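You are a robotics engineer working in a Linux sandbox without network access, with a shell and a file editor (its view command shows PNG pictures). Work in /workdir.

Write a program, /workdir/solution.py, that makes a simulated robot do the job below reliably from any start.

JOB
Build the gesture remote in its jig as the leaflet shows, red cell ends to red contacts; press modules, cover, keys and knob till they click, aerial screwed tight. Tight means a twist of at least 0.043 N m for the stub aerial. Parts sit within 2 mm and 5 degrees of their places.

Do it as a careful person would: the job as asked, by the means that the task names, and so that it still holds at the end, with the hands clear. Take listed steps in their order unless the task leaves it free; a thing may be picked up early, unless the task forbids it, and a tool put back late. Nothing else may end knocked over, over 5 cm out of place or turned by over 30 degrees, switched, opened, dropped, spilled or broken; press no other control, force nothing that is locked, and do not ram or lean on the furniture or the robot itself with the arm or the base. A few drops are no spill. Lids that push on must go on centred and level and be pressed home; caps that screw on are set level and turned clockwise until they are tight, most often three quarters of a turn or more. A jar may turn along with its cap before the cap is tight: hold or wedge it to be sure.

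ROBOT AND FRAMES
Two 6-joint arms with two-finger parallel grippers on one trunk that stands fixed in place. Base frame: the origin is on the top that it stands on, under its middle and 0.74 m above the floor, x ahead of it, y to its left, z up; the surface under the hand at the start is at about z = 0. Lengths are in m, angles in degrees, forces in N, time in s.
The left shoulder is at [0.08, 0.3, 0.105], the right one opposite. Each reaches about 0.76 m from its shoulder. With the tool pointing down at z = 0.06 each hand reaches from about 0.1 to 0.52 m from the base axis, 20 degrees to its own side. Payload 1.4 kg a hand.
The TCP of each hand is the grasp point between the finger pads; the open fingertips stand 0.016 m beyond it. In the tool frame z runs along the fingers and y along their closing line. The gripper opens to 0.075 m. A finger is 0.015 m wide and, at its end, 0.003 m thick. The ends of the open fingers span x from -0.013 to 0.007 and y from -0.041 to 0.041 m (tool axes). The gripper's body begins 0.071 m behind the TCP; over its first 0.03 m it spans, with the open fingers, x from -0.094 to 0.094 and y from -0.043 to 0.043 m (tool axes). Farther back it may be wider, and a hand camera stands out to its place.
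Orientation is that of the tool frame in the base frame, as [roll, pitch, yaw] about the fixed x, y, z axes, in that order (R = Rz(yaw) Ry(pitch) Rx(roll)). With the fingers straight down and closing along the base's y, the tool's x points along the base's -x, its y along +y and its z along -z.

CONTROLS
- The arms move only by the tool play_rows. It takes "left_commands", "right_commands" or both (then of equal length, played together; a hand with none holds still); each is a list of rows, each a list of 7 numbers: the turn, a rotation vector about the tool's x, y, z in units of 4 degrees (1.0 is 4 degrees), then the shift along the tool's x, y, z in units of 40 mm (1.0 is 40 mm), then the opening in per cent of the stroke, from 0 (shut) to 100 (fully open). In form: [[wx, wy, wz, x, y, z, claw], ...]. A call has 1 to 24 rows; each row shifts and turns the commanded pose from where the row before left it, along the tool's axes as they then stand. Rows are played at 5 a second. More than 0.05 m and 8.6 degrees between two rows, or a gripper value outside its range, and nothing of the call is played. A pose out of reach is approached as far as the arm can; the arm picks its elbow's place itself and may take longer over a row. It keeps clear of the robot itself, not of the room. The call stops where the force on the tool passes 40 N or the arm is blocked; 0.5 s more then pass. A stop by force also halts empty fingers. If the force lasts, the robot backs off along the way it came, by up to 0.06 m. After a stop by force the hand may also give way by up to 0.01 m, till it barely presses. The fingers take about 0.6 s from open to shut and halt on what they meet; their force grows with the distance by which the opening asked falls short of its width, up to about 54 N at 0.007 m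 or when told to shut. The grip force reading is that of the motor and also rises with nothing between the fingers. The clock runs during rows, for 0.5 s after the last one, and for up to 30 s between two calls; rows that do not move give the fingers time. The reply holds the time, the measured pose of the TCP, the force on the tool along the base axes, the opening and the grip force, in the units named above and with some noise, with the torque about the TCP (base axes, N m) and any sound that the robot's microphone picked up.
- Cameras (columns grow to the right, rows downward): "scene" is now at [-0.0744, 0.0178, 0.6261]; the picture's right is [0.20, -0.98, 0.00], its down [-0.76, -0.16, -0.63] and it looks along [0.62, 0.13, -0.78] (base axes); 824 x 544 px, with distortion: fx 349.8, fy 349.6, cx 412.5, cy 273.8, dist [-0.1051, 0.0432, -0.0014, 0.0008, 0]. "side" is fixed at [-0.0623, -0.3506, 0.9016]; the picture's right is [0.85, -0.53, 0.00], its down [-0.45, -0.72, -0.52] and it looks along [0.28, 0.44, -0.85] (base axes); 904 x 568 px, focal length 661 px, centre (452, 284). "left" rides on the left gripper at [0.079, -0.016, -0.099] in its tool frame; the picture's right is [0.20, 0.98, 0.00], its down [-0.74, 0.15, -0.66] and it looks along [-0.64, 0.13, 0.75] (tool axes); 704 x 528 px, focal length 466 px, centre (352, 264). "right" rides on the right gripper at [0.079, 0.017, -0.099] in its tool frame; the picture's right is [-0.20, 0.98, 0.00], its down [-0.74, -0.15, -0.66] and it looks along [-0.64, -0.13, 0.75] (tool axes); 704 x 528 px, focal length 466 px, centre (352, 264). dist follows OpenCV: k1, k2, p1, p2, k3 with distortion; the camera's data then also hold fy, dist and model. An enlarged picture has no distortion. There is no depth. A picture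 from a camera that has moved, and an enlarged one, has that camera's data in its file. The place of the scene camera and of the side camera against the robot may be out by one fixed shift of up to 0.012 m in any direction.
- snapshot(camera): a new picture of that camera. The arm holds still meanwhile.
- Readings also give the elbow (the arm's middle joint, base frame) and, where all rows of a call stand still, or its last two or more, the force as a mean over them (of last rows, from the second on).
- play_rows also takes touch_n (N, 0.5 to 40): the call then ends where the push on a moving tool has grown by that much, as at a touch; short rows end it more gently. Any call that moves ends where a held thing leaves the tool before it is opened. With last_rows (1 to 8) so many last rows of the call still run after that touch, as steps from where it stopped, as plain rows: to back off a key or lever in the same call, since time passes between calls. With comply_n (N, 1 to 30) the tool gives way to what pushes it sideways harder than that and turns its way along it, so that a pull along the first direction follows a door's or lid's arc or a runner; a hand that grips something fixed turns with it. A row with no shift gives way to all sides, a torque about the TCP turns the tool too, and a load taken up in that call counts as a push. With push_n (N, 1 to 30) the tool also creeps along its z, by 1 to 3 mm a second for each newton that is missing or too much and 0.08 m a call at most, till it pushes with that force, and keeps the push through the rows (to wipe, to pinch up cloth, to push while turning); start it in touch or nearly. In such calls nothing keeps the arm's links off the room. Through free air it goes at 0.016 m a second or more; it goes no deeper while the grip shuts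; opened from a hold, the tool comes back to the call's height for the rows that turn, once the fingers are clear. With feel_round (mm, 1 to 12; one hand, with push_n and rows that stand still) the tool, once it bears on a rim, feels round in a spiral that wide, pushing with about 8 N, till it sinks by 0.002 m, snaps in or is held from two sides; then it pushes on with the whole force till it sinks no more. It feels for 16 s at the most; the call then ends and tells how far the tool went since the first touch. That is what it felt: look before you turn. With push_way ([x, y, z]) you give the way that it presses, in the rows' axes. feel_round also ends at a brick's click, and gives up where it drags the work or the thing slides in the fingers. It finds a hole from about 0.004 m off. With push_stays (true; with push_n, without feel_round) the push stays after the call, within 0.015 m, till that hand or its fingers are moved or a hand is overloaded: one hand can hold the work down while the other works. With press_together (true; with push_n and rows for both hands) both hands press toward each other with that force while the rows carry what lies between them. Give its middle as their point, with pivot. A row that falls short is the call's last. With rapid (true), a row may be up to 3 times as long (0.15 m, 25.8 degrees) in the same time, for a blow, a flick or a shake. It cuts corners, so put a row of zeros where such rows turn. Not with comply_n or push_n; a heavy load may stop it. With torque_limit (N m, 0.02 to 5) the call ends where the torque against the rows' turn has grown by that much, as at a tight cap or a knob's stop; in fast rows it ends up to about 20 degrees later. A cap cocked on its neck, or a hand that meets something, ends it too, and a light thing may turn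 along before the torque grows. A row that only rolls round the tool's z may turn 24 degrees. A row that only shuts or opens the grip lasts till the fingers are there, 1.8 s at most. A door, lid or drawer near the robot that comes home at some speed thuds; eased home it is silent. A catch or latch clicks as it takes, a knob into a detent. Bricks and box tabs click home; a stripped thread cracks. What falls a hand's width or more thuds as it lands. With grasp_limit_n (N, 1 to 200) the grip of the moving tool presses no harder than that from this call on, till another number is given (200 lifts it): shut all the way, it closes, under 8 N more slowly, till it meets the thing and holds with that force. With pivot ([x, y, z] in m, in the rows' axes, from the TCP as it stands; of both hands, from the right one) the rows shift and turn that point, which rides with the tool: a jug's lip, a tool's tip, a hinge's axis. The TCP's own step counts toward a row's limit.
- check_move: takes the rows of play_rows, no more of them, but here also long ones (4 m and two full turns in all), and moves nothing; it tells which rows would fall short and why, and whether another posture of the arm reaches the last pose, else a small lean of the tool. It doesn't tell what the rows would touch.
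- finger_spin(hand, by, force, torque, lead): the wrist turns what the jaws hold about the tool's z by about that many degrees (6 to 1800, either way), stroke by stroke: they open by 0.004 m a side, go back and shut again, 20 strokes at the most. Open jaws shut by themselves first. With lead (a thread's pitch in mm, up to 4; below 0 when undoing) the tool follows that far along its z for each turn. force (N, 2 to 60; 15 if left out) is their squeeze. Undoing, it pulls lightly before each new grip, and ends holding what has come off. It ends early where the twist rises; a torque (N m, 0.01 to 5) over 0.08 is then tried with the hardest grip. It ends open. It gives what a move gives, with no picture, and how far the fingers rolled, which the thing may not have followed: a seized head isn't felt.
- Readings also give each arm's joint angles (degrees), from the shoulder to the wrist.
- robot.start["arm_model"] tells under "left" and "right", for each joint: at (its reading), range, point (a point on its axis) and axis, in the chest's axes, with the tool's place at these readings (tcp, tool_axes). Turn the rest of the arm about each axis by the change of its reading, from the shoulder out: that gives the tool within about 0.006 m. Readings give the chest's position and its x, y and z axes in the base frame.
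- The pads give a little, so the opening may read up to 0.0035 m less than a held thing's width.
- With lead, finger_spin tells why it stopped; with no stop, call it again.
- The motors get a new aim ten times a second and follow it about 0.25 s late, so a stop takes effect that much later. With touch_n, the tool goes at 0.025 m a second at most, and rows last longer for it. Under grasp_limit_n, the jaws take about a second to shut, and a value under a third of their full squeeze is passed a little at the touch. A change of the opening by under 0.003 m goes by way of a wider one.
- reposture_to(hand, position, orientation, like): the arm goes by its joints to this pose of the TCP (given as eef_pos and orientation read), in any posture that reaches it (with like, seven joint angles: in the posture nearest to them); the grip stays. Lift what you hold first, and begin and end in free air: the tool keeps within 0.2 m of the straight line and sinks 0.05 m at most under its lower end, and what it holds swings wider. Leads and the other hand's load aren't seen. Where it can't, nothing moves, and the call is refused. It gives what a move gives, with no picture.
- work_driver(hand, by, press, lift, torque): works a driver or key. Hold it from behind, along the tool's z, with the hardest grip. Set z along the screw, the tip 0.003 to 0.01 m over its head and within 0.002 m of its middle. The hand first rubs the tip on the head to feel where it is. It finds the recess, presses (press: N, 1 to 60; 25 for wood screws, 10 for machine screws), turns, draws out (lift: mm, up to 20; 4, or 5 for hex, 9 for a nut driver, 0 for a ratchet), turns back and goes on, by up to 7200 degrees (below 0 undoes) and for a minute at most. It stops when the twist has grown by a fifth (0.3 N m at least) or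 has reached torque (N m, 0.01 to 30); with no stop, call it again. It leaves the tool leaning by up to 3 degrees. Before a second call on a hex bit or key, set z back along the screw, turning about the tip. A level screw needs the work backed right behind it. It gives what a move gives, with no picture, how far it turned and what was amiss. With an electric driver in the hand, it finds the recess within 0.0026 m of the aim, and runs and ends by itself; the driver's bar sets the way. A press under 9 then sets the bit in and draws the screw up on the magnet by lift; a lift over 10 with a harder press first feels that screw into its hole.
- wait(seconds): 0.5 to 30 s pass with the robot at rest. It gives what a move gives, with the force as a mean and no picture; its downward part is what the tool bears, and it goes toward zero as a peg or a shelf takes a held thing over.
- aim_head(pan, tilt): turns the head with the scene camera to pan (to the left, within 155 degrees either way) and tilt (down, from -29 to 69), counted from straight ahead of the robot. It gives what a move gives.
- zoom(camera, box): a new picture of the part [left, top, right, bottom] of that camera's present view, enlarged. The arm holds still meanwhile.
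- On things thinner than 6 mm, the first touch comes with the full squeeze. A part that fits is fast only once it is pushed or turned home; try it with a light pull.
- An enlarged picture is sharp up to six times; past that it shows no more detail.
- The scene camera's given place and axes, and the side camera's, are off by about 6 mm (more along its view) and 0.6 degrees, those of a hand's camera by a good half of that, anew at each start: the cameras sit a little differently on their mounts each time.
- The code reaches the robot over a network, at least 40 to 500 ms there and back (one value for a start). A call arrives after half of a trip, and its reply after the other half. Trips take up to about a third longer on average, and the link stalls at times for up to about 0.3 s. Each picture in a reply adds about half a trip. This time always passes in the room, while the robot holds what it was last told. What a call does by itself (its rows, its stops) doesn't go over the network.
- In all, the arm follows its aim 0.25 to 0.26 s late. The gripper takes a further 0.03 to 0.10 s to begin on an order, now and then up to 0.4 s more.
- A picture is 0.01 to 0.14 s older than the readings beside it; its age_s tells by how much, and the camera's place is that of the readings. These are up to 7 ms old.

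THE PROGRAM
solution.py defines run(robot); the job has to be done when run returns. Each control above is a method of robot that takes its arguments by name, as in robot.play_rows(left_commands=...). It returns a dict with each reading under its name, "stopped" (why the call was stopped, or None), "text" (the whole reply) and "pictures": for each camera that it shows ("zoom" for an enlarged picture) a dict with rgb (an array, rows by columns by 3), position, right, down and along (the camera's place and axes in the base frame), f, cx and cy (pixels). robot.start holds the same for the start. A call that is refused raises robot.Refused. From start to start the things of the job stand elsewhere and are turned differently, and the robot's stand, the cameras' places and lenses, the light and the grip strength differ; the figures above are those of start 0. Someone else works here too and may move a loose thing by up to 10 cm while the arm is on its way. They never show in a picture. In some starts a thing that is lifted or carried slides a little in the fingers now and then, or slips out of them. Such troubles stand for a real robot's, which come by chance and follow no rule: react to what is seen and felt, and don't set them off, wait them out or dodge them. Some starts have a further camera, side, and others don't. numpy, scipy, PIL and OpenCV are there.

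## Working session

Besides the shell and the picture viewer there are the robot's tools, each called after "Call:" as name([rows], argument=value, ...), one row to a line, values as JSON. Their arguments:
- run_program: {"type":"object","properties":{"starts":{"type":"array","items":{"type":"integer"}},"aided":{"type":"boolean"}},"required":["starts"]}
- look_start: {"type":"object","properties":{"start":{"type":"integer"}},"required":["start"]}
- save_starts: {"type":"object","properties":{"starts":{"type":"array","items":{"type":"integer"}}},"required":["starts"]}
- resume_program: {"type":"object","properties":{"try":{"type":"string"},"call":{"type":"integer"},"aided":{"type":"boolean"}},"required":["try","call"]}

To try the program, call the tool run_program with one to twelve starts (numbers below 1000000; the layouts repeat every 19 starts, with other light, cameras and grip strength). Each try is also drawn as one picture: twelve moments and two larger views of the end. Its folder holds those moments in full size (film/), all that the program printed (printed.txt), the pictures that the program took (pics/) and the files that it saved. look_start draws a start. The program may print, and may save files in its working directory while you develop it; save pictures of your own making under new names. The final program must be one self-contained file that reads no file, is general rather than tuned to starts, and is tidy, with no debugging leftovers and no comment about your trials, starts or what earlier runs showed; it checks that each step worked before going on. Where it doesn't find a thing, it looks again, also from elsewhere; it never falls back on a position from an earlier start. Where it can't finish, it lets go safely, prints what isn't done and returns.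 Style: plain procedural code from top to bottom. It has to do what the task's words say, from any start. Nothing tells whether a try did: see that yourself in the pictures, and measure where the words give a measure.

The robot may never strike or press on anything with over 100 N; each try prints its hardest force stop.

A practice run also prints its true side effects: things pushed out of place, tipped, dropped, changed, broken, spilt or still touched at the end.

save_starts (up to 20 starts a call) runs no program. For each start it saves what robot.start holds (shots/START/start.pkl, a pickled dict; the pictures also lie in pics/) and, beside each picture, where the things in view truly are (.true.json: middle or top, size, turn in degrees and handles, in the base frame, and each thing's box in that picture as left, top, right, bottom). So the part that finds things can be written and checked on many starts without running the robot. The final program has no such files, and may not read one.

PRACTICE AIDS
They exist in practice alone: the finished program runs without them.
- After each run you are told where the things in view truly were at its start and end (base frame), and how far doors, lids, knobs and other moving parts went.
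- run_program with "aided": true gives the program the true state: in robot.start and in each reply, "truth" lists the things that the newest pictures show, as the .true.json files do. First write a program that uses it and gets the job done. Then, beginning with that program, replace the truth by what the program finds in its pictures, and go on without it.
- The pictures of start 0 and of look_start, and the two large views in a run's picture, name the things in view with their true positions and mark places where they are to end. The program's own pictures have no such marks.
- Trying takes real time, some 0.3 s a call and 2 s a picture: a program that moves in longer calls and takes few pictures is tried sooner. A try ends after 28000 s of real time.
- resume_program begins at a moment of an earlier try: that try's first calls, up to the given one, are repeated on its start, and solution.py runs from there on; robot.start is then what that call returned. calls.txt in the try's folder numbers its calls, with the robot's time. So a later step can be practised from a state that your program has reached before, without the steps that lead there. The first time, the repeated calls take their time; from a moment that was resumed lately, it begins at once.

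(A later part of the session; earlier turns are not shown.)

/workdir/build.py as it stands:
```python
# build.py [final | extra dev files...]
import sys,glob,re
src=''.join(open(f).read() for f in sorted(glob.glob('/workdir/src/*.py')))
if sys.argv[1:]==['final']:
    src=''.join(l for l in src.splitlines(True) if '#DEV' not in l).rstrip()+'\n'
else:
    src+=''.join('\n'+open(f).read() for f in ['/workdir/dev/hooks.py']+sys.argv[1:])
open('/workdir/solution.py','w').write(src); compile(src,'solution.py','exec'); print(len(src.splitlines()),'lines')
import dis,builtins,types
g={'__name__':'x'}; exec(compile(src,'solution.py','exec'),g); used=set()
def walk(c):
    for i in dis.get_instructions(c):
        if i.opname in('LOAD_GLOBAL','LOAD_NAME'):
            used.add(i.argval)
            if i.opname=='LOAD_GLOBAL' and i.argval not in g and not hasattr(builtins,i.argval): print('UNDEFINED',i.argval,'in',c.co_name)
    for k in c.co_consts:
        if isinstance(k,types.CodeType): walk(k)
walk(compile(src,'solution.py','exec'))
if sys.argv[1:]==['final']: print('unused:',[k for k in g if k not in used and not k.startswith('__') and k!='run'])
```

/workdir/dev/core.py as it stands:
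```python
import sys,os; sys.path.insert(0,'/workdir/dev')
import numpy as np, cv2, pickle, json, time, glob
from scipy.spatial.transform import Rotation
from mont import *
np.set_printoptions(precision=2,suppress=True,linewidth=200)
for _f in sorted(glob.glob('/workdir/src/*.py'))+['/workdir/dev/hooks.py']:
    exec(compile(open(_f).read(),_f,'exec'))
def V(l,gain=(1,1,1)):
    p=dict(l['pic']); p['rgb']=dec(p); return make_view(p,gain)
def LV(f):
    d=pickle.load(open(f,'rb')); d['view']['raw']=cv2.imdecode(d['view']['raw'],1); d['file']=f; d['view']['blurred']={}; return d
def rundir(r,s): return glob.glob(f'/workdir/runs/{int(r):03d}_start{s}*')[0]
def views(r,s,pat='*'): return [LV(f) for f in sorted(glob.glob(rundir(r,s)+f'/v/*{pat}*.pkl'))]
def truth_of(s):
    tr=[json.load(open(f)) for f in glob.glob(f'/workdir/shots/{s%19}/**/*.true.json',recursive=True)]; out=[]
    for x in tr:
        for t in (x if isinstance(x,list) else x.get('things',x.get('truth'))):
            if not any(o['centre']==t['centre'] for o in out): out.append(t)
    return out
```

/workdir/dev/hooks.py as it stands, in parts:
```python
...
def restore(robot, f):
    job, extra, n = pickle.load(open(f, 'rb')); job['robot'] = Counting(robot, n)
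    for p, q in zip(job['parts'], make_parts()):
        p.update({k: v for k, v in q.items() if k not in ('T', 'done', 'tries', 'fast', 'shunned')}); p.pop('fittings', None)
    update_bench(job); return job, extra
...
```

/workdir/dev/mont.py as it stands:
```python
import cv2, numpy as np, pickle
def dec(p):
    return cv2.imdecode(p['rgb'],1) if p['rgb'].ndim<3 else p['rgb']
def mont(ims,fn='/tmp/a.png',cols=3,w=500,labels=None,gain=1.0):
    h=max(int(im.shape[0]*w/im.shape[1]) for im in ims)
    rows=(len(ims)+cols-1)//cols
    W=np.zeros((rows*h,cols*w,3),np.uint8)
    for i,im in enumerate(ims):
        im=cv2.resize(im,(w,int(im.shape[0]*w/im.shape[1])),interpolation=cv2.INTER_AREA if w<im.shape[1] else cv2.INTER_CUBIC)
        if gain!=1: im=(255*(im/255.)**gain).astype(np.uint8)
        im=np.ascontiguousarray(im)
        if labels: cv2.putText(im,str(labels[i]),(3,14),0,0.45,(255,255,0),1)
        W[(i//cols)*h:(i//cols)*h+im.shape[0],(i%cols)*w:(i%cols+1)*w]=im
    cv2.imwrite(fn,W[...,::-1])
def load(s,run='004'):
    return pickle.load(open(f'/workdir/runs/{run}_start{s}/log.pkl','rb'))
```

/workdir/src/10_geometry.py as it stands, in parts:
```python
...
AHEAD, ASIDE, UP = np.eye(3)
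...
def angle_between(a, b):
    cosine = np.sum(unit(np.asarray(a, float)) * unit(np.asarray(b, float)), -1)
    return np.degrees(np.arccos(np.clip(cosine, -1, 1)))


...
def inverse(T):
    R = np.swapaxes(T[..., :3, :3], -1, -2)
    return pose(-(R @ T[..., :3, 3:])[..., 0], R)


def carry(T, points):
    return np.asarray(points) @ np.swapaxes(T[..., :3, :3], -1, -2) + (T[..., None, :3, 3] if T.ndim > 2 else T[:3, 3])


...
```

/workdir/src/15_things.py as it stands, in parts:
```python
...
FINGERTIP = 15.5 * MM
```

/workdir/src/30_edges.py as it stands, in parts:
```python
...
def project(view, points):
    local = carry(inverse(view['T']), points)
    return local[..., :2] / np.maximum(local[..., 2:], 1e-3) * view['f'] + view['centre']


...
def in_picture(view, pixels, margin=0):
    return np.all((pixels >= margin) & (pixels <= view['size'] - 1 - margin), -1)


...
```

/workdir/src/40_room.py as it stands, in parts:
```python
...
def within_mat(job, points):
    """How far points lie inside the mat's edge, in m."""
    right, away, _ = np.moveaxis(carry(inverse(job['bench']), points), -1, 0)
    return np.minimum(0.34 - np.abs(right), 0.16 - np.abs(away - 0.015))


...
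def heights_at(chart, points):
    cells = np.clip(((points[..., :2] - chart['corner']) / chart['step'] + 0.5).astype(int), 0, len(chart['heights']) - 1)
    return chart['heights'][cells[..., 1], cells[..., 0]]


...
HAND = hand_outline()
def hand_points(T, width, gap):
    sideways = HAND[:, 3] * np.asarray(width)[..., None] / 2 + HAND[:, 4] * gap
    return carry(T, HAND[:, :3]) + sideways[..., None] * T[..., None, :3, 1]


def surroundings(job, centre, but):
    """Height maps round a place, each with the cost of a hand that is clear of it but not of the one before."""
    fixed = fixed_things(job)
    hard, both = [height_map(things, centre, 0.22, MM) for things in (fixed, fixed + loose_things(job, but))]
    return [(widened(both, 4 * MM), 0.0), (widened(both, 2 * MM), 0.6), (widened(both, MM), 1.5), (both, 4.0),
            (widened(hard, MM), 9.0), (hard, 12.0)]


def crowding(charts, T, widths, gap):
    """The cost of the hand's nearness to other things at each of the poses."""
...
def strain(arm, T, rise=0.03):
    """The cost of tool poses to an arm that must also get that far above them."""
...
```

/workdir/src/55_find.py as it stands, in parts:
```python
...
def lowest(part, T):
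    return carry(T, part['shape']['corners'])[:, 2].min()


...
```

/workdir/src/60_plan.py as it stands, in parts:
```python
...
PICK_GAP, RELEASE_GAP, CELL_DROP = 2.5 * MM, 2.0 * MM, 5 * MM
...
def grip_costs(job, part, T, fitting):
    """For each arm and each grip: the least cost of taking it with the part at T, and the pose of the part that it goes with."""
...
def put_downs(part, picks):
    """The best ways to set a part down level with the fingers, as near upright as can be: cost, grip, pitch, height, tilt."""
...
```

```bash
cd /workdir && cat /tmp/t.py; cat dev/x_awk.py; cat dev/hooks.py; cat dev/t13.py | head -60; cat lg; ls runs/021_start48/cp runs/021_start50/cp
```

```text
import sys; sys.path.insert(0,'/workdir/dev')
from t13 import *
class R: start={}; Refused=ValueError
def show(job,p):
    pl=plan_part(job,p)
    if pl is None: print(p['name'],'none'); return
    g=p['grips'][pl['grip']]; a=pl['from']@g; b=pl['to']@g
    print(p['name'],pl['arm']['side'],round(pl['cost'],1),pl['home'],'w',p['widths'][pl['grip']],'tilts %.0f %.0f'%(angle_between(a[:3,2],-UP),angle_between(b[:3,2],-UP)),'x up %.2f'%b[2,0],np.degrees(joints_to_reach(pl['arm'],a)).round(),np.degrees(joints_to_reach(pl['arm'],b)).round(),'gap %.0f'%(body_gap(pl['arm'],joints_to_reach(pl['arm'],a))*1000))
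job,_=restore(R,sorted(glob.glob('runs/021_start45/cp/*aerial*'))[0]); show(job,job['parts'][-1])
for s in (0,2,3,4,9,11):
    j=mock(s)
    for p in j['parts'][:-1]: p['done']=True
    update_bench(j); show(j,j['parts'][-1])
for s in (48,50):
    job,_=restore(R,glob.glob(f'runs/021_start{s}/cp/*calibrated*')[0]); show(job,job['parts'][4])
job,_=restore(R,sorted(glob.glob('runs/021_start48/cp/*cell*'))[0]); p=job['parts'][2]; print(p['T'],job['arms'][0]['errors'][6:12]*1000,job['bench'][:3,3]); show(job,p)
job,_=restore(R,glob.glob(f'runs/021_start41/cp/*calibrated*')[0]); show(job,job['parts'][6]); show(job,job['parts'][7])
def build(job):
    for part in job['parts']:
        while part['tries'] < 7:
            if part['T'] is None:
                log(job, 'UNSEEN', part['name'])
            elif not part['tries']:
                plan = plan_part(job, part)
                tilt = abs(90 - angle_between(part['T'][:3, 0], UP)) if part['kind'] == 'cell' else angle_between(part['T'][:3, 2], UP)
                if plan and tilt < 10 and plan['cost'] < 7:
                    break
            part['tries'] += 1
            try:
                put_back(job)
                if part['T'] is None:
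                    seek(job, part)
                plan = pick_up(job, part)
                if plan['home']:
                    look_in_hand(job, plan['arm'])
                    log(job, 'READY', part['name'], part['tries'])
                    put_back(job)
                    break
                set_down(job, plan['arm'], plan['to'] @ part['grips'][plan['grip']], lowest(part, plan['to']))
            except (RuntimeError, ValueError, job['robot'].Refused) as trouble:
                log_trouble(job, trouble)
            checkpoint(job, 'after ' + part['name'])
# dev-only logging
import os, pickle, time, json
DEV_UNITS = np.array([1000, 1000, 1000, 57.3, 57.3, 57.3])
def _fmt(x):
    if isinstance(x, np.ndarray): return '[' + ' '.join('%.1f' % v for v in x.ravel()) + ']'
    if isinstance(x, (float, np.floating)): return '%.2f' % x
    if isinstance(x, tuple): return '(' + ' '.join(_fmt(y) for y in x) + ')'
    return str(x)
def log(job, *a):
    with open('log.txt', 'a') as f: f.write('%5.0f %4.0f ' % (job.get('time', 0), time.process_time()) + ' '.join(_fmt(x) for x in a) + '\n')
def log_reply(job, r):
    job['time'] = r.get('time', job.get('time', 0))
    known = ('stopped', 'text', 'time', 'pictures', 'truth', 'chest position', 'chest axes', 'head pan, tilt', 'stops so far')
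    extra = {k: v for k, v in r.items() if k not in known and not k.startswith('stopped') and not k.startswith(('left_', 'right_')) and 'allow a turn' not in k and k != 'taken' and 'times; it has' not in k}
    if r.get('stopped') or extra:
        log(job, '  reply', job['robot'].n, (r.get('stopped') or '')[:110], extra or '', 'F', np.array(r.get('left_wrist_force', [])), np.array(r.get('right_wrist_force', [])))
def log_trouble(job, e):
    import traceback
    log(job, 'ERR', job['robot'].n, e, '' if type(e) is RuntimeError else traceback.format_exc())
def log_end(job):
    import resource
    log(job, 'END', job['robot'].n, [p['name'] for p in job['parts'] if not p['done']], 'MB', resource.getrusage(resource.RUSAGE_SELF).ru_maxrss // 1000)
    take = job['robot'].zoom(camera='scene', box=zoom_box(job, 'scene', carry(job['bench'], 0.04 * UP), 0.17)) if 'bench' in job else None
    if take: cv2.imwrite('end_zoom.jpg', take['pictures']['zoom']['rgb'][..., ::-1]); json.dump(take.get('truth', []), open('end_truth.json', 'w'))
def overlay(view,things,others=(),k=1,crop=None,gain=0.75,col=(0,255,255)):
    im=np.clip(view['raw']*view['gain'],0,255); im=(255*(im/255.)**gain).astype(np.uint8)
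    im=cv2.resize(im,None,fx=k,fy=k,interpolation=cv2.INTER_CUBIC); allp=[]
    for i,(sh,T) in enumerate(things):
        e=visible_edges(view,sh,T,list(others)+[t for j,t in enumerate(things) if j!=i]+[t for t in view['in front'] if t[0] is not sh],700)
        if e is None: continue
        P=(project(view,carry(T,e['points']))+.5)*k-.5; allp.append(P)
        for p,pl in zip(P,e['plain']): 
            x,y=np.round(p).astype(int); im[y:y+1+(k>2),x:x+1+(k>2)]=(255,0,255) if pl else col
    if crop and allp:
        P=np.vstack(allp); c=(P.min(0)+P.max(0))/2; h=max(np.ptp(P,axis=0))/2*crop
        im=cv2.getRectSubPix(im,(int(2*h),int(2*h)),tuple(map(float,c)))
    return im
def log_view(job, tag, view, things=(), **more):
    n = job['nview'] = job.get('nview', 0) + 1; os.makedirs('v', exist_ok=True)
    v = {**view, 'blurred': {}}; v['raw'] = cv2.imencode('.jpg', view['raw'], [cv2.IMWRITE_JPEG_QUALITY, 96, cv2.IMWRITE_JPEG_SAMPLING_FACTOR, cv2.IMWRITE_JPEG_SAMPLING_FACTOR_444])[1]
    state = [(p['name'], p['T'], p['done']) for p in job['parts']]
    pickle.dump(dict(tag=tag, view=v, things=list(things), bench=job.get('bench'), parts=state, **more), open('v/%03d_%s.pkl' % (n, tag.replace(' ', '_')), 'wb'))
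    log(job, '  view', n, tag)
class Counting:
    def __init__(self, robot, n=0): self._r = robot; self.n = n; self.start = robot.start; self.Refused = robot.Refused; self.last = None
    def __getattr__(self, k):
        f = getattr(self._r, k)
        def g(**kw):
            r = f(**kw); self.n += 1; self.last = r
            return r
        return g
def checkpoint(job, tag, extra=None):
    os.makedirs('cp', exist_ok=True); r = job['robot']; job['robot'] = None
    keep = [{k: p.pop(k) for k in ('grips', 'fittings', 'widths', 'costs', 'fitting') if k in p} for p in job['parts']]
    pics = {k: e['picture'] for k, e in job['eyes'].items()}
    for k, e in job['eyes'].items(): e['picture'] = {**pics[k], 'rgb': np.zeros(pics[k]['rgb'].shape[:2] + (0,), np.uint8)}
    pickle.dump((job, extra, r.n), open('cp/%04d_%s.pkl' % (r.n, tag.replace(' ', '_')), 'wb')); job['robot'] = r
    for p, k in zip(job['parts'], keep): p.update(k)
    for k, e in job['eyes'].items(): e['picture'] = pics[k]
    log(job, 'checkpoint', r.n, tag)
def restore(robot, f):
    job, extra, n = pickle.load(open(f, 'rb')); job['robot'] = Counting(robot, n)
    for p, q in zip(job['parts'], make_parts()):
        p.update({k: v for k, v in q.items() if k not in ('T', 'done', 'tries', 'fast', 'shunned')}); p.pop('fittings', None)
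    update_bench(job); return job, extra
def log_truth(job, part, arm=None):
    if 'truth' not in job['robot'].start: return
    m = carry(goal_of(job, part), part['shape']['middle'])
    if arm:
        view = take_view(job, arm['side'], m, 0.07); log_view(job, 'lowered ' + part['name'], view, [(part['shape'], goal_of(job, part))])
    ts = [t for t in job['robot'].last.get('truth', []) if tname(t) == part['name']]
    if ts:
        t = min(ts, key=lambda t: np.linalg.norm(t['centre'] - m))
        log(job, '   truth', part['name'], (np.array(t['centre']) - m) / MM, 'yaw', t['yaw'], 'tilt', t['tilt'], 'z', np.array(t['foot_top_z']) / MM - 18)
NAMES={'red-tipped cell':'cell','main board':'board','remote cover':'cover','speed knob':'knob'}
def tname(t): return NAMES.get(t['name'],t['name'].replace(' cap',''))
from core import *
cams=pickle.load(open('dev/cams.pkl','rb'))
NAMES={'red-tipped cell':'cell','main board':'board','remote cover':'cover','speed knob':'knob'}
def from_truth(job,truth):
    for t in truth:
        n=NAMES.get(t['name'],t['name'].replace(' cap','')); p=[p for p in job['parts'] if p['name']==n and p['T'] is None]
        if not p: continue
        p=p[0]; tl=t['tilt']; R=turn(UP,t['yaw'])
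        if n=='cell': R=R@turn(ASIDE,tl if tl<50 else 0)
        else: R=R@turn(AHEAD,tl)
        p['T']=pose(t['centre'],R)@pose(-p['shape']['middle'])
    job['parts'][-1]['T']=job['bench']@place_at(-294,-75,0)
def mock(s):
    st=pickle.load(open(f'shots/{s}/start.pkl','rb'))
    job={'arms':[make_arm(st,h) for h in('left','right')],'parts':make_parts(),'bench':cams[s,'scene'][1] if s!=5 else cams[1,'scene'][1]}
    update_bench(job); mark_out(job); from_truth(job,truth_of(s)); return job
if __name__=='__main__':
  for s in map(int,sys.argv[1:]):
    job=mock(s); out=[]; t0=time.time()
    for p in job['parts']:
        if p['T'] is None: out.append(p['name']+' unseen'); p['done']=True; update_bench(job); continue
        txt=p['name'][:6]
        for k in range(5):
            pl=plan_part(job,p)
            if pl is None: add_rough_grips(p); pl=plan_part(job,p); txt+=' rough'
            if pl is None: txt+=' FAIL'; break
            g=p['grips'][pl['grip']]; a=pl['from']@g; b=pl['to']@g
            txt+=' %s%.1f(%.0f,%.0f)'%(pl['arm']['side'][0],pl['cost'],angle_between(a[:3,2],-UP),angle_between(b[:3,2],-UP))
            if pl['home']: break
            T=pl['to']; top,tilt=tipping(p,T[2,:3]); txt+='>%d'%tilt
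            rests=carry(p['turns'],p['rests']).reshape(-1,3); r=rests[angle_between(rests,T[2,:3]).argmin()]
            z=carry(T,p['shape']['corners'])[:,2].min(); z=MAT_TOP if z>.01 else 0
            T=pose(T[:3,3],turn_between(T[:3,:3]@r,UP)@T[:3,:3]); p['T']=shifted(T,UP*(z-carry(T,p['shape']['corners'])[:,2].min()))
        if '>' in txt or 'FAIL' in txt: out.append(txt)
        p['done']=True; update_bench(job)
    print(s,'%.0fs'%(time.time()-t0),' | '.join(out))
#!/bin/bash
# lg RUN START [tail n] [pattern]
grep -v '  search\|  view' $(ls -d /workdir/runs/$(printf %03d $1)_start$2 /workdir/runs/$(printf %03d $1)_start$2_* 2>/dev/null | head -1)/log.txt | grep -E "${4:-.}" | tail -${3:-40} | cut -c1-${W:-190}
runs/021_start48/cp:
0078_calibrated.pkl
0162_after_cell.pkl
0185_after_screen_module.pkl
0261_after_screen_module.pkl

runs/021_start50/cp:
0095_calibrated.pkl
0117_after_screen_module.pkl
0255_after_yellow_key.pkl
0276_after_yellow_key.pkl
0326_after_green_key.pkl
0348_after_green_key.pkl
0394_after_red_key.pkl
```

```bash
cd /workdir && cat > /tmp/t.py <<'EOF'
import sys; sys.path.insert(0,'/workdir/dev')
from t13 import *
class R: start={}; Refused=ValueError
for s in (48,50):
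    job,_=restore(R,glob.glob(f'runs/021_start{s}/cp/*calibrated*')[0]); part=job['parts'][4]; T=part['T']
    print(s,(inverse(job['bench'])@T).round(3), lowest(part,T))
    print('corners within mat',(within_mat(job,carry(T,part['shape']['corners']))*1000).max(), 'mid',within_mat(job,carry(T,part['shape']['middle']))*1000)
    charts = surroundings(job, carry(T, part['shape']['middle']), part)
    tools=((T@part['turns'])[:,None]@part['grips']); w=np.broadcast_to(part['widths'],tools.shape[:2])
    us=(angle_between(tools[..., :3, 2], -UP) < 52) & (np.abs(tools[..., 2, 1]) < 0.55)
    print(us.sum())
    cr=crowding(charts,tools[us],w[us],PICK_GAP); st=np.array([strain(a,tools[us]) for a in job['arms']])
    print('crowd finite',np.isfinite(cr).sum(),'strain finite',np.isfinite(st).sum(1),'both',np.isfinite(cr+st).sum(1))
    ok=np.isfinite(cr)
    idx=np.argwhere(us)[ok]
    for (t,g),c,s0,s1 in list(zip(idx,cr[ok],*st[:,ok]))[:400:10]:
        G=part['grips'][g]; print(g,part['widths'][g],'pos',(carry(G,FINGERTIP*UP)*1000).round(1),'z',G[:3,2].round(2),'tilt %.0f'%angle_between(tools[t,g,:3,2],-UP),c,round(s0,1),round(s1,1))
    picks,_=grip_costs(job,part,T,False); print([len(put_downs(part,p)) for p in picks])
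EOF
python build.py && python /tmp/t.py; ./lg 21 48 60 'screen|ERR|thud|grip|sink' | head -70
```

```text
2379 lines
48 [[-0.53  0.65  0.54  0.13]
 [-0.85 -0.41 -0.34 -0.17]
 [ 0.   -0.63  0.77 -0.01]
 [ 0.    0.    0.    1.  ]] 0.0
corners within mat -0.5861601452959164 mid -27.426185310382905
572
crowd finite 2 strain finite [130 138] both [0 0]
1789 0.05 pos [ 0.  10.1  6.7] z [ 0.    0.5  -0.87] tilt 9 4.0 inf inf
[0, 0]
50 [[-1.    0.02  0.02  0.19]
 [-0.03 -0.78 -0.63 -0.16]
 [ 0.01 -0.63  0.78 -0.01]
 [ 0.    0.    0.    1.  ]] 0.0
corners within mat -3.5780563465675765 mid -15.003534114383903
572
crowd finite 28 strain finite [  0 242] both [0 0]
1065 0.05 pos [0.  3.9 7.3] z [ 0.    0.98 -0.17] tilt 41 4.0 inf inf
1084 0.05 pos [0.  0.5 6. ] z [ 0.    0.87 -0.5 ] tilt 21 0.6 inf inf
756 0.05 pos [ 0.  -2.2  6.7] z [ 0.   -0.87 -0.5 ] tilt 21 0.0 inf inf
[0, 0]
  256   49 ERR 162 no place to look from 
  256   49 ERR 162 no place to look from 
  256   49 ERR 162 no place to look from 
  256   49 ERR 162 no place to look from 
  256   49 ERR 162 no place to look from 
  256   49 plan screen module none [176.7 -180.6 8.7] 39.26
  273   50 look screen module (0.73 0.71) [-0.1 1.8 0.1] 38.35 0.26
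  273   51 plan screen module left 30.05 False tilt 0.00 723.49 17.98 rough (to [345.0 395.0 11.7] 17.42)
  295   52 look screen module (0.72 0.82) [-1.6 -4.3 2.9] 39.29 2.71
  295   52 plan screen module left 29.35 False tilt 0.98 4.61 0.87 rough (to [345.0 395.0 11.7] 17.42)
  298   52    sink 22.00 [-1.0 3.0 18.0] [1.0 0.7 0.3] F 1.50
  299   52    sink 14 [0.2 -0.3 15.0] [0.0 -0.1 0.2] F 0.10
  300   52    sink 9 [0.0 -0.0 7.8] [0.0 -0.1 0.2] F 2.10
  301   52    sink 4 [-0.0 0.2 4.0] [-0.0 -0.2 0.2] F 1.30
  302   52    sink 0 [0.4 -1.5 3.0] [-0.3 -0.3 0.2] F 1.50
  305   52 grip 54.84 18.20 [-10.2 -11.1 9.9] gap 5.00
  307   52 ERR 185 the screen module slipped from the fingers 
  307   52 checkpoint 185 after screen module
  307   52 UNSEEN screen module
  369   57   reply 228  {'heard': 'thud'} F [-2.9 1.2 -4.2] [-0.5 0.8 1.0]
  380   59 found screen module [382.2 592.4 10.6] 1.09 0.61 0.92
  380   59 plan screen module left 11.95 False tilt 40.82 243.94 78.95  (to [345.0 395.0 7.7] 10.00)
  388   60 look screen module (0.70 0.67) [-8.2 -4.2 7.7] 1.17 7.87
  388   60 plan screen module left 10.49 False tilt 41.16 12.38 1.05  (to [345.0 395.0 7.7] 10.00)
  391   60    sink 22.00 [-2.0 -0.2 23.9] [0.0 0.4 -0.4] F -0.60
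  392   60    sink 14 [0.9 0.0 18.0] [0.3 -0.2 -0.4] F 2.10
  393   60    sink 9 [-0.7 0.7 8.7] [0.3 -0.2 -0.3] F 2.30
  394   60    sink 4 [0.1 -0.2 3.3] [0.3 -0.1 -0.4] F 2.10
  395   61    sink 0 [-0.3 -0.2 2.2] [0.3 -0.1 -0.3] F 4.30
  396   61    sink 0 [-0.4 0.0 1.7] [0.3 -0.1 -0.3] F 8.60
  398   61 grip 50.00 49.10 [-1.6 0.3 2.7] gap 5.00
  409   61 in hand screen module 0.50 [-1.1 0.1 0.7 0.1 -0.8 -0.3] w 49.10 []
  410   61    sink 15 [0.6 -0.5 14.7] [-0.1 -0.1 0.3] F 2.00
  412   61    sink 6 [0.2 -0.5 6.1] [-0.3 0.0 0.3] F 3.20
  415   61 look screen module (0.59 0.60) [-1.9 1.3 -1.3] 0.88 1.83
  415   61 checkpoint 261 after screen module
  415   61 plan screen module left 0.83 True tilt 10.36 6.68 97.35  
  421   62 look screen module (0.74 0.79) [0.9 -0.7 -0.2] 1.01 -0.28
  421   62 plan screen module left 0.35 True tilt 10.67 1.49 0.53  
  423   62    sink 22.00 [-0.1 0.9 21.6] [0.2 0.0 0.3] F 2.80
  424   62    sink 14 [0.3 0.2 14.3] [0.3 0.1 0.1] F 2.50
  425   62    sink 9 [0.0 -0.9 9.1] [0.2 0.0 -0.0] F 2.50
  426   62    sink 4 [-0.6 0.1 3.2] [0.3 0.1 0.1] F 2.20
  427   62    sink 0 [0.0 0.2 -0.1] [0.3 0.1 0.1] F 1.50
  429   62 grip 28.00 27.00 [-0.2 1.4 -1.0] gap 5.00
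  430   62 in hand screen module 0.49 [-0.6 0.1 0.5 -0.0 -0.1 -0.0] w 27.00 []
  430   62 READY screen module 3
  432   62 in hand screen module 0.50 [-0.2 0.0 0.3 -0.0 -0.0 0.0] w 27.00 []
  433   62    sink 15 [-0.8 -0.7 17.1] [0.0 0.1 0.0] F 1.70
  434   62    sink 6 [-0.1 0.3 6.2] [0.0 0.1 0.0] F 2.10
  438   63 look screen module (0.72 0.83) [-1.8 1.8 0.6] 1.02 0.48
  636   76    sink 22.00 [-0.2 -0.1 23.1] [-0.2 -0.2 0.2] F 1.00
  637   76    sink 14 [0.7 -0.3 15.2] [-0.2 -0.2 0.2] F 2.80
  638   76    sink 9 [0.0 -0.1 7.8] [-0.2 -0.2 0.2] F 1.80
  639   76    sink 4 [-0.2 0.6 4.1] [-0.2 -0.2 0.2] F 2.10
  640   76    sink 0 [-0.3 -0.4 0.0] [-0.2 -0.2 -0.0] F 2.00
  641   76 grip 16.00 14.70 [-0.1 -1.0 0.0] gap 5.00
  645   77    sink 15 [-1.3 0.0 17.6] [-0.0 0.0 -0.2] F 1.60
  646   77    sink 6 [-0.5 0.6 5.3] [-0.0 -0.0 -0.1] F 1.10
  659   79 END 431 ['cell', 'cell', 'cell', 'board', 'screen module', 'tilt module', 'radio module', 'buzzer', 'cover', 'blue key', 'purple key', 'yellow key', 'green key', 'red key', 'white
```

```bash
cd /workdir && cat > /tmp/t.py <<'EOF'
import sys; sys.path.insert(0,'/workdir/dev')
from t13 import *
class R: start={}; Refused=ValueError
for s in (48,50):
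    job,_=restore(R,glob.glob(f'runs/021_start{s}/cp/*calibrated*')[0]); part=job['parts'][4]; T=part['T']
    print(s,T[:3,3],job['arms'][1]['foot'])
    charts = surroundings(job, carry(T, part['shape']['middle']), part)
    tools=((T@part['turns'])[:,None]@part['grips']); w=np.broadcast_to(part['widths'],tools.shape[:2])
    us=(angle_between(tools[..., :3, 2], -UP) < 12) & (np.abs(tools[..., 2, 1]) < 0.55)
    for t,g in np.argwhere(us)[::3]:
        P=hand_points(tools[t,g],w[t,g],PICK_GAP); h=heights_at(charts[-1][0],P); d=P[:,2]-h; k=d.argmin()
        print(t,g,w[t,g],'tilt %.0f'%angle_between(tools[t,g,:3,2],-UP),'tip z %.1f'%(carry(tools[t,g],FINGERTIP*UP)[2]*1000),'worst %.1f'%(d[k]*1000),(HAND[k,:3]*1000).round(),(P[k]*1000).round(),h[k], [round(float(strain(a,tools[t,g][None])[0]),1) for a in job['arms']])
EOF
python /tmp/t.py
```

```text
48 [ 0.18 -0.18  0.  ] [ 0.06 -0.3   0.  ]
0 837 0.05 tilt 9 tip z 7.1 worst -10.4 [-4. -2. 16.] [ 204. -193.    8.] 0.018 [inf, 16.3]
0 840 0.05 tilt 9 tip z 5.6 worst -11.8 [-4. -2. 16.] [ 204. -193.    6.] 0.018 [inf, 16.5]
0 843 0.05 tilt 9 tip z 4.1 worst -13.3 [-4. -2. 16.] [ 204. -193.    5.] 0.018 [inf, 16.8]
0 846 0.05 tilt 1 tip z 7.0 worst -11.1 [-4. -2. 16.] [ 203. -194.    7.] 0.018 [inf, 0.9]
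0 849 0.05 tilt 1 tip z 5.5 worst -12.6 [-4. -2. 16.] [ 203. -194.    5.] 0.018 [inf, 1.0]
0 852 0.05 tilt 1 tip z 4.0 worst -14.1 [-4. -2. 16.] [ 203. -194.    4.] 0.018 [inf, 1.0]
0 855 0.05 tilt 11 tip z 7.1 worst -9.3 [-7. -3. 12.] [ 206. -191.    9.] 0.018 [inf, 0.2]
0 858 0.05 tilt 11 tip z 5.6 worst -10.8 [-7. -3. 12.] [ 205. -192.    7.] 0.018 [inf, 0.2]
0 861 0.05 tilt 11 tip z 4.1 worst -12.3 [-7. -3. 12.] [ 205. -192.    6.] 0.018 [inf, 0.2]
0 1089 0.05 tilt 11 tip z 7.1 worst -12.3 [ 7.  2. 16.] [ 205. -192.    6.] 0.018 [1.7, inf]
0 1092 0.05 tilt 11 tip z 5.6 worst -13.8 [ 7.  2. 16.] [ 205. -192.    4.] 0.018 [1.8, inf]
0 1095 0.05 tilt 11 tip z 4.1 worst -15.2 [ 7.  2. 16.] [ 204. -192.    3.] 0.018 [2.0, inf]
0 1098 0.05 tilt 1 tip z 7.0 worst -11.1 [ 7.  2. 16.] [ 205. -191.    7.] 0.018 [inf, inf]
0 1101 0.05 tilt 1 tip z 5.5 worst -12.6 [ 7.  2. 16.] [ 205. -191.    5.] 0.018 [inf, inf]
0 1104 0.05 tilt 1 tip z 4.0 worst -14.1 [ 7.  2. 16.] [ 205. -191.    4.] 0.018 [inf, inf]
0 1107 0.05 tilt 9 tip z 7.1 worst -10.5 [ 3.  2. 16.] [ 203. -194.    8.] 0.018 [inf, inf]
0 1110 0.05 tilt 9 tip z 5.6 worst -11.9 [ 3.  2. 16.] [ 203. -194.    6.] 0.018 [inf, inf]
0 1113 0.05 tilt 9 tip z 4.1 worst -13.4 [ 3.  2. 16.] [ 203. -193.    5.] 0.018 [inf, inf]
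0 1668 0.05 tilt 9 tip z 13.9 worst -4.6 [ 3. -2. 16.] [ 203. -193.   13.] 0.018 [inf, 6.1]
0 1671 0.05 tilt 9 tip z -0.3 worst -10.4 [-10.  -4.   9.] [ 204. -196.    8.] 0.018 [inf, inf]
0 1674 0.05 tilt 1 tip z 11.4 worst -6.7 [-4. -2. 16.] [ 207. -187.   11.] 0.018 [inf, 0.3]
0 1677 0.05 tilt 11 tip z 2.1 worst -11.4 [-10.  -4.   9.] [ 204. -195.    7.] 0.018 [inf, 0.3]
0 1780 0.05 tilt 11 tip z 14.0 worst -5.4 [ 7.  2. 16.] [ 209. -185.   13.] 0.018 [0.7, inf]
0 1783 0.05 tilt 11 tip z -0.3 worst -8.4 [7. 5. 4.] [ 204. -197.   10.] 0.018 [5.7, inf]
0 1786 0.05 tilt 1 tip z 11.4 worst -6.7 [ 7.  2. 16.] [ 209. -185.   11.] 0.018 [inf, inf]
0 1789 0.05 tilt 9 tip z 2.1 worst 1.4 [-4.  2. 16.] [ 195. -206.    1.] 0.0 [inf, inf]
1 765 0.05 tilt 11 tip z 7.1 worst -12.3 [ 7.  2. 16.] [ 205. -192.    6.] 0.018 [1.7, inf]
1 768 0.05 tilt 11 tip z 5.6 worst -13.8 [ 7.  2. 16.] [ 205. -192.    4.] 0.018 [1.8, inf]
1 771 0.05 tilt 11 tip z 4.1 worst -15.2 [ 7.  2. 16.] [ 204. -192.    3.] 0.018 [2.0, inf]
1 774 0.05 tilt 1 tip z 7.0 worst -11.1 [ 7.  2. 16.] [ 205. -191.    7.] 0.018 [inf, inf]
1 777 0.05 tilt 1 tip z 5.5 worst -12.6 [ 7.  2. 16.] [ 205. -191.    5.] 0.018 [inf, inf]
1 780 0.05 tilt 1 tip z 4.0 worst -14.1 [ 7.  2. 16.] [ 205. -191.    4.] 0.018 [inf, inf]
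1 783 0.05 tilt 9 tip z 7.1 worst -10.5 [ 3.  2. 16.] [ 203. -194.    8.] 0.018 [inf, inf]
1 786 0.05 tilt 9 tip z 5.6 worst -11.9 [ 3.  2. 16.] [ 203. -194.    6.] 0.018 [inf, inf]
1 789 0.05 tilt 9 tip z 4.1 worst -13.4 [ 3.  2. 16.] [ 203. -193.    5.] 0.018 [inf, inf]
1 1161 0.05 tilt 9 tip z 7.1 worst -10.4 [-4. -2. 16.] [ 204. -193.    8.] 0.018 [inf, 16.3]
1 1164 0.05 tilt 9 tip z 5.6 worst -11.8 [-4. -2. 16.] [ 204. -193.    6.] 0.018 [inf, 16.5]
1 1167 0.05 tilt 9 tip z 4.1 worst -13.3 [-4. -2. 16.] [ 204. -193.    5.] 0.018 [inf, 16.8]
1 1170 0.05 tilt 1 tip z 7.0 worst -11.1 [-4. -2. 16.] [ 203. -194.    7.] 0.018 [inf, 0.9]
1 1173 0.05 tilt 1 tip z 5.5 worst -12.6 [-4. -2. 16.] [ 203. -194.    5.] 0.018 [inf, 1.0]
1 1176 0.05 tilt 1 tip z 4.0 worst -14.1 [-4. -2. 16.] [ 203. -194.    4.] 0.018 [inf, 1.0]
1 1179 0.05 tilt 11 tip z 7.1 worst -9.3 [-7. -3. 12.] [ 206. -191.    9.] 0.018 [inf, 0.2]
1 1182 0.05 tilt 11 tip z 5.6 worst -10.8 [-7. -3. 12.] [ 205. -192.    7.] 0.018 [inf, 0.2]
1 1185 0.05 tilt 11 tip z 4.1 worst -12.3 [-7. -3. 12.] [ 205. -192.    6.] 0.018 [inf, 0.2]
1 1636 0.05 tilt 11 tip z 2.1 worst -5.9 [7. 5. 4.] [ 204. -197.   12.] 0.018 [3.0, inf]
1 1639 0.05 tilt 11 tip z 11.5 worst -7.9 [ 7.  2. 16.] [ 208. -186.   10.] 0.018 [0.8, inf]
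1 1642 0.05 tilt 1 tip z -0.4 worst -7.0 [7. 5. 4.] [ 203. -198.   11.] 0.018 [inf, inf]
1 1645 0.05 tilt 9 tip z 13.9 worst -4.2 [-0.  2. 16.] [ 205. -191.   14.] 0.018 [inf, inf]
1 1812 0.05 tilt 9 tip z 2.1 worst -7.9 [-10.  -4.   9.] [ 204. -196.   10.] 0.018 [inf, inf]
1 1815 0.05 tilt 9 tip z 11.5 worst -7.1 [ 3. -2. 16.] [ 204. -193.   11.] 0.018 [inf, 6.5]
1 1818 0.05 tilt 1 tip z -0.4 worst -12.1 [-10.  -4.   9.] [ 204. -195.    6.] 0.018 [inf, 2.0]
1 1821 0.05 tilt 11 tip z 14.0 worst -4.8 [-4. -2. 16.] [ 207. -188.   13.] 0.018 [inf, 0.1]
50 [ 0.2  -0.24  0.  ] [ 0.06 -0.3   0.  ]
0 837 0.05 tilt 9 tip z 7.2 worst -24.9 [ 100.  -32. -100.] [  76. -273.  105.] 0.13 [inf, 0.9]
0 840 0.05 tilt 9 tip z 5.7 worst -26.4 [ 100.  -32. -100.] [  77. -273.  104.] 0.13 [inf, 0.9]
0 843 0.05 tilt 9 tip z 4.2 worst -27.9 [ 100.  -32. -100.] [  77. -273.  102.] 0.13 [inf, 0.9]
0 846 0.05 tilt 1 tip z 7.1 worst -6.1 [ 100.  -32. -100.] [  95. -272.  124.] 0.13 [inf, 0.3]
0 849 0.05 tilt 1 tip z 5.6 worst -7.6 [ 100.  -32. -100.] [  95. -272.  122.] 0.13 [inf, 0.3]
0 852 0.05 tilt 1 tip z 4.1 worst -9.1 [ 100.  -32. -100.] [  95. -272.  121.] 0.13 [inf, 0.3]
0 855 0.05 tilt 11 tip z 7.2 worst -2.5 [-14.  -5.   4.] [ 209. -268.   16.] 0.018 [inf, 0.2]
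0 858 0.05 tilt 11 tip z 5.7 worst -4.0 [-14.  -5.   4.] [ 209. -268.   14.] 0.018 [inf, 0.2]
0 861 0.05 tilt 11 tip z 4.2 worst -5.4 [-14.  -5.   4.] [ 208. -268.   13.] 0.018 [inf, 0.2]
0 1089 0.05 tilt 11 tip z 7.2 worst -39.0 [-95.  26. -52.] [ 113. -293.   91.] 0.13 [inf, inf]
0 1092 0.05 tilt 11 tip z 5.7 worst -40.5 [-95.  26. -52.] [ 112. -293.   90.] 0.13 [inf, inf]
0 1095 0.05 tilt 11 tip z 4.2 worst -41.9 [-95.  26. -52.] [ 112. -293.   88.] 0.13 [inf, inf]
0 1098 0.05 tilt 1 tip z 7.1 worst -54.5 [-80.  26. -52.] [ 114. -293.   75.] 0.13 [inf, inf]
0 1101 0.05 tilt 1 tip z 5.6 worst -56.0 [-80.  26. -52.] [ 114. -293.   74.] 0.13 [inf, inf]
0 1104 0.05 tilt 1 tip z 4.1 worst -57.5 [-80.  26. -52.] [ 114. -293.   72.] 0.13 [inf, inf]
0 1107 0.05 tilt 9 tip z 7.2 worst -71.6 [-95.  26. -52.] [  90. -293.   58.] 0.13 [inf, inf]
0 1110 0.05 tilt 9 tip z 5.7 worst -73.1 [-95.  26. -52.] [  90. -293.   57.] 0.13 [inf, inf]
0 1113 0.05 tilt 9 tip z 4.2 worst -74.6 [-95.  26. -52.] [  90. -293.   55.] 0.13 [inf, inf]
0 1668 0.05 tilt 9 tip z 14.0 worst -18.0 [ 100.  -32. -100.] [  83. -273.  112.] 0.13 [inf, 0.7]
0 1671 0.05 tilt 9 tip z -0.2 worst -37.7 [ 72. -32. -90.] [  99. -272.   92.] 0.13 [inf, 1.0]
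0 1674 0.05 tilt 1 tip z 11.5 worst -1.7 [ 100.  -32. -100.] [ 102. -272.  128.] 0.13 [inf, 0.1]
0 1677 0.05 tilt 11 tip z 2.3 worst -2.5 [-20.  -5.  -2.] [ 208. -269.   15.] 0.018 [inf, 0.2]
0 1780 0.05 tilt 11 tip z 14.0 worst -32.1 [-95.  26. -52.] [ 120. -293.   98.] 0.13 [inf, inf]
0 1783 0.05 tilt 11 tip z -0.2 worst -49.1 [-80.  26. -52.] [ 119. -293.   81.] 0.13 [inf, inf]
0 1786 0.05 tilt 1 tip z 11.5 worst -49.9 [-95.  26. -52.] [ 107. -293.   80.] 0.13 [inf, inf]
0 1789 0.05 tilt 9 tip z 2.3 worst -76.6 [-95.  26. -52.] [  82. -294.   53.] 0.13 [inf, inf]
1 765 0.05 tilt 11 tip z 7.2 worst -39.0 [-95.  26. -52.] [ 113. -293.   91.] 0.13 [inf, inf]
1 768 0.05 tilt 11 tip z 5.7 worst -40.5 [-95.  26. -52.] [ 112. -293.   90.] 0.13 [inf, inf]
1 771 0.05 tilt 11 tip z 4.2 worst -41.9 [-95.  26. -52.] [ 112. -293.   88.] 0.13 [inf, inf]
1 774 0.05 tilt 1 tip z 7.1 worst -54.5 [-80.  26. -52.] [ 114. -293.   75.] 0.13 [inf, inf]
1 777 0.05 tilt 1 tip z 5.6 worst -56.0 [-80.  26. -52.] [ 114. -293.   74.] 0.13 [inf, inf]
1 780 0.05 tilt 1 tip z 4.1 worst -57.5 [-80.  26. -52.] [ 114. -293.   72.] 0.13 [inf, inf]
1 783 0.05 tilt 9 tip z 7.2 worst -71.6 [-95.  26. -52.] [  90. -293.   58.] 0.13 [inf, inf]
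1 786 0.05 tilt 9 tip z 5.7 worst -73.1 [-95.  26. -52.] [  90. -293.   57.] 0.13 [inf, inf]
1 789 0.05 tilt 9 tip z 4.2 worst -74.6 [-95.  26. -52.] [  90. -293.   55.] 0.13 [inf, inf]
1 1161 0.05 tilt 9 tip z 7.2 worst -24.9 [ 100.  -32. -100.] [  76. -273.  105.] 0.13 [inf, 0.9]
1 1164 0.05 tilt 9 tip z 5.7 worst -26.4 [ 100.  -32. -100.] [  77. -273.  104.] 0.13 [inf, 0.9]
1 1167 0.05 tilt 9 tip z 4.2 worst -27.9 [ 100.  -32. -100.] [  77. -273.  102.] 0.13 [inf, 0.9]
1 1170 0.05 tilt 1 tip z 7.1 worst -6.1 [ 100.  -32. -100.] [  95. -272.  124.] 0.13 [inf, 0.3]
1 1173 0.05 tilt 1 tip z 5.6 worst -7.6 [ 100.  -32. -100.] [  95. -272.  122.] 0.13 [inf, 0.3]
1 1176 0.05 tilt 1 tip z 4.1 worst -9.1 [ 100.  -32. -100.] [  95. -272.  121.] 0.13 [inf, 0.3]
1 1179 0.05 tilt 11 tip z 7.2 worst -2.5 [-14.  -5.   4.] [ 209. -268.   16.] 0.018 [inf, 0.2]
1 1182 0.05 tilt 11 tip z 5.7 worst -4.0 [-14.  -5.   4.] [ 209. -268.   14.] 0.018 [inf, 0.2]
1 1185 0.05 tilt 11 tip z 4.2 worst -5.4 [-14.  -5.   4.] [ 208. -268.   13.] 0.018 [inf, 0.2]
1 1636 0.05 tilt 11 tip z 2.3 worst -46.7 [-80.  26. -52.] [ 120. -293.   83.] 0.13 [inf, inf]
1 1639 0.05 tilt 11 tip z 11.6 worst -34.6 [-95.  26. -52.] [ 120. -293.   95.] 0.13 [inf, inf]
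1 1642 0.05 tilt 1 tip z -0.3 worst -61.9 [-80.  26. -52.] [ 107. -293.   68.] 0.13 [inf, inf]
1 1645 0.05 tilt 9 tip z 14.0 worst -64.8 [-95.  26. -52.] [  97. -293.   65.] 0.13 [inf, inf]
1 1812 0.05 tilt 9 tip z 2.3 worst -35.2 [ 72. -32. -90.] [  98. -272.   95.] 0.13 [inf, 1.0]
1 1815 0.05 tilt 9 tip z 11.6 worst -20.5 [ 100.  -32. -100.] [  84. -272.  110.] 0.13 [inf, 0.7]
1 1818 0.05 tilt 1 tip z -0.3 worst -13.5 [ 100.  -32. -100.] [  88. -272.  117.] 0.13 [inf, 0.5]
1 1821 0.05 tilt 11 tip z 14.0 worst -2.5 [-7. -3. 12.] [ 207. -267.   15.] 0.018 [inf, 0.2]
```

```bash
cd /workdir && cat dev/show.py dev/t18.py; cat dev/core.py | head -50; grep -n 'white\|scan' runs/021_start49/log.txt | head -50 | cut -c1-200
```

```text
# usage: show.py run start n1,n2,.. [cols] [width]
from core import *
r,s=sys.argv[1:3]; ims=[];lab=[]
for n in sys.argv[3].split(','):
    for f in sorted(glob.glob(rundir(r,s)+('/v/%03d_*'%int(n) if n.isdigit() else f'/v/*{n}*'))):
        d=LV(f); ims.append(overlay(d['view'],d['things'])); lab.append(os.path.basename(f)[:-4])
mont(ims,cols=int(sys.argv[4]) if len(sys.argv)>4 else 3,w=int(sys.argv[5]) if len(sys.argv)>5 else 520,labels=lab)
# offline: explain_view on logged close views; look pipeline on logged looks.  args: run start...
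from core import *
from t13 import NAMES
LOG=[]
def log(job,*a): LOG.append(' '.join(_fmt(x) for x in a))
import core; core.log=log; from core import _fmt
def mkjob(d,s):
    st=pickle.load(open(f'/workdir/shots/{s%19}/start.pkl','rb'))
    job={'arms':[make_arm(st,h) for h in('left','right')],'parts':make_parts(),'bench':d['bench']}; update_bench(job); mark_out(job)
    for a in job['arms']: a['read']=rest_pose(a,100)
    return job
if __name__=='__main__':
  run=sys.argv[1]; ims=[]; lab=[]
  for s in map(int,sys.argv[3:]):
    tr=truth_of(s)
    if 'c' in sys.argv[2]:
      for d in views(run,s,'close'):
        job=mkjob(d,s); v=d['view']; t=time.time(); set_exposure(job,v); LOG.clear(); explain_view(job,v); out=[]
        for p in job['parts']:
            if p['T'] is None: continue
            c=carry(p['T'],p['shape']['middle']); ts=[t_ for t_ in tr if NAMES.get(t_['name'],t_['name'].replace(' cap',''))==p['name']]
            t_=min(ts,key=lambda t_:np.linalg.norm(c-t_['centre'])) if ts else dict(centre=c,tilt=0)
            sh=[l for l in LOG if l.startswith('found '+p['name'])][0].split()[-2:]
            out.append('%s %.0f z%.0f %.0f/%d %s'%(p['name'][:6],np.linalg.norm(c-t_['centre'])*1000,(c[2]-t_['centre'][2])*1000,abs(90-angle_between(p['T'][:3,0],UP)) if p['name']=='cell' else angle_between(p['T'][:3,2],UP),t_['tilt'],','.join(sh)))
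        print(os.path.basename(d['file'])[:3],'%.1fs'%(time.time()-t),' | '.join(out))
    if 'l' in sys.argv[2]:
      prev=None
      for d in views(run,s):
        if d['tag'].startswith('look'):
            job=mkjob(d,s); v=d['view']; name=d['tag'][5:]; set_exposure(job,v); LOG.clear()
            cands=[T for n,T,dn in prev['parts'] if n==name and T is not None] if 'before' not in d else [d['before']]
            part=[p for p in job['parts'] if p['name']==name][0]; part['T']=min(cands,key=lambda T:np.linalg.norm(project(v,carry(T,part['shape']['middle']))-v['size']/2))
            m=carry(part['T'],part['shape']['middle']); t=time.time()
            f=refine(job,v,part,part['T'],1.5,(0,-3,3)) if part['shape']['radius']>.05 else search(job,v,part,project(v,m),.022)
            print(os.path.basename(d['file'])[:-4],'%.1fs'%(time.time()-t),f and _fmt((f['share'],f['fill'],(carry(f['T'],part['shape']['middle'])-m)/MM,angle_between(f['T'][:3,2],UP),lowest(part,f['T'])/MM)), '' if f and f['share']>.45 else LOG)
            ims.append(overlay(v,[(part['shape'],f['T'])] if f else [],bench_things(job))); lab.append(os.path.basename(d['file'])[:-4])
        prev=d
  if ims: mont(ims,cols=6,w=280,labels=lab)
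import sys,os; sys.path.insert(0,'/workdir/dev')
import numpy as np, cv2, pickle, json, time, glob
from scipy.spatial.transform import Rotation
from mont import *
np.set_printoptions(precision=2,suppress=True,linewidth=200)
for _f in sorted(glob.glob('/workdir/src/*.py'))+['/workdir/dev/hooks.py']:
    exec(compile(open(_f).read(),_f,'exec'))
def V(l,gain=(1,1,1)):
    p=dict(l['pic']); p['rgb']=dec(p); return make_view(p,gain)
def LV(f):
    d=pickle.load(open(f,'rb')); d['view']['raw']=cv2.imdecode(d['view']['raw'],1); d['file']=f; d['view']['blurred']={}; return d
def rundir(r,s): return glob.glob(f'/workdir/runs/{int(r):03d}_start{s}*')[0]
def views(r,s,pat='*'): return [LV(f) for f in sorted(glob.glob(rundir(r,s)+f'/v/*{pat}*.pkl'))]
def truth_of(s):
    tr=[json.load(open(f)) for f in glob.glob(f'/workdir/shots/{s%19}/**/*.true.json',recursive=True)]; out=[]
    for x in tr:
        for t in (x if isinstance(x,list) else x.get('things',x.get('truth'))):
            if not any(o['centre']==t['centre'] for o in out): out.append(t)
    return out
3:   12    2   view 1 scan scene
60:   28   16   view 10 scan scene
61:   28   16   view 11 close white
62:   28   16   view 12 close white
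63:   31   16   view 13 scan scene
64:   39   17   view 14 scan scene
66:   42   17   view 16 scan scene
67:   42   17   view 17 close white
68:   42   17   view 18 close white
69:   44   17   view 19 scan scene
70:   49   17   view 20 scan scene
74:   52   18   view 23 scan scene
75:   54   18   view 24 scan scene
110:  123   36   view 35 scan right
111:  134   36   view 36 scan scene
113:  134   36   view 37 close white
115:  134   37   search white key [(91, 0.23, 0.92, 0), (84, 0.21, 0.91, 90), (68, 0.13, 0.93, 90), (80, 0.21, 0.84, 177)]
116:  134   37   search white key [(84, 0.2, 0.92, 0), (71, 0.15, 0.92, 89), (61, 0.09, 0.92, 89), (66, 0.14, 0.84, 178)]
117:  134   37   search white key [(54, 0.08, 0.92, 0), (53, 0.14, 0.63, 0), (66, 0.15, 0.93, 90), (51, 0.1, 0.74, 91), (61, 0.14, 0.88, 91), (49, 0.1, 0.7, 90), (63, 0.16, 0.84, 179), (49, 0.13, 0.61
118:  134   38   search white key [(52, 0.18, 0.57, 0), (68, 0.18, 0.79, 88), (79, 0.26, 0.76, 89), (64, 0.16, 0.78, 88), (66, 0.17, 0.75, 180)]
119:  134   38   search white key [(60, 0.14, 0.92, 0), (55, 0.16, 0.63, 0), (66, 0.16, 0.93, 90), (52, 0.11, 0.75, 90), (61, 0.14, 0.88, 91), (50, 0.11, 0.7, 90), (66, 0.18, 0.84, 179), (47, 0.12, 0.
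120:  134   38   search white key [(60, 0.06, 0.92, 0), (62, 0.09, 0.91, 90), (63, 0.1, 0.92, 90), (67, 0.14, 0.84, 180)]
121:  134   38   search white key [(74, 0.15, 0.92, 0), (69, 0.13, 0.93, 90), (55, 0.06, 0.93, 90), (60, 0.1, 0.85, 179)]
122:  134   39   search white key [(66, 0.1, 0.91, 0), (62, 0.1, 0.89, 90), (65, 0.11, 0.91, 90), (70, 0.15, 0.84, 179)]
123:  134   39   search white key [(56, 0.1, 0.92, 0), (54, 0.15, 0.63, 0), (64, 0.15, 0.92, 89), (52, 0.11, 0.74, 90), (61, 0.14, 0.89, 90), (49, 0.1, 0.7, 90), (65, 0.17, 0.84, 179), (50, 0.14, 0.61
124:  134   39   search white key [(59, 0.13, 0.92, 0), (55, 0.16, 0.63, 0), (63, 0.14, 0.93, 90), (52, 0.11, 0.74, 90), (61, 0.14, 0.88, 91), (48, 0.09, 0.71, 90), (60, 0.15, 0.83, 179), (48, 0.13, 0
125:  134   39   view 39 close white
126:  139   40   view 40 scan scene
127:  139   40   view 41 close white
128:  139   40   view 42 close white
129:  142   40   view 43 scan scene
130:  142   40   view 44 close white
131:  142   40   view 45 close white
132:  152   40   view 46 scan scene
135:  152   41   view 47 close white
137:  152   42   view 48 close white
138:  155   42   view 49 scan scene
139:  155   42   view 50 close white
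140:  157   42   view 51 scan scene
141:  165   42   view 52 scan scene
142:  165   43   search white key [(80, 0.1, 0.6, 0), (66, 0.1, 0.6, 90), (58, 0.09, 0.62, 89)]
143:  165   43   view 53 close white
144:  167   43   view 54 scan scene
145:  169   43   view 55 scan scene
149:  177   44   view 57 scan right
150:  187   44   view 58 scan left
151:  191   44   view 59 scan left
152:  199   44   view 60 scan left
153:  211   45   view 61 scan right
155:  216   45   view 63 scan right
```

```bash
cd /workdir && cat > /tmp/t.py <<'EOF'
import sys; sys.path.insert(0,'/workdir/dev')
from t18 import *
tr=[t for t in truth_of(49) if 'white' in t['name']][0]; c=np.array(tr['centre']); print(c)
ims=[];lab=[]
for d in views(21,49,'scan'):
    v=d['view']; px=project(v,c)
    if not in_picture(v,px[None],0)[0] or carry(inverse(v['T']),c)[2]<0: continue
    im=np.clip(v['raw']*v['gain'],0,255).astype(np.uint8)
    ims.append(cv2.resize(cv2.getRectSubPix(im,(90,90),tuple(map(float,px))),(270,270),interpolation=cv2.INTER_CUBIC)); lab.append(os.path.basename(d['file'])[:-4]+str(px.round()))
mont(ims[:12],cols=6,w=220,labels=lab[:12])
EOF
python /tmp/t.py
```

```text
[ 0.33 -0.61  0.01]
```

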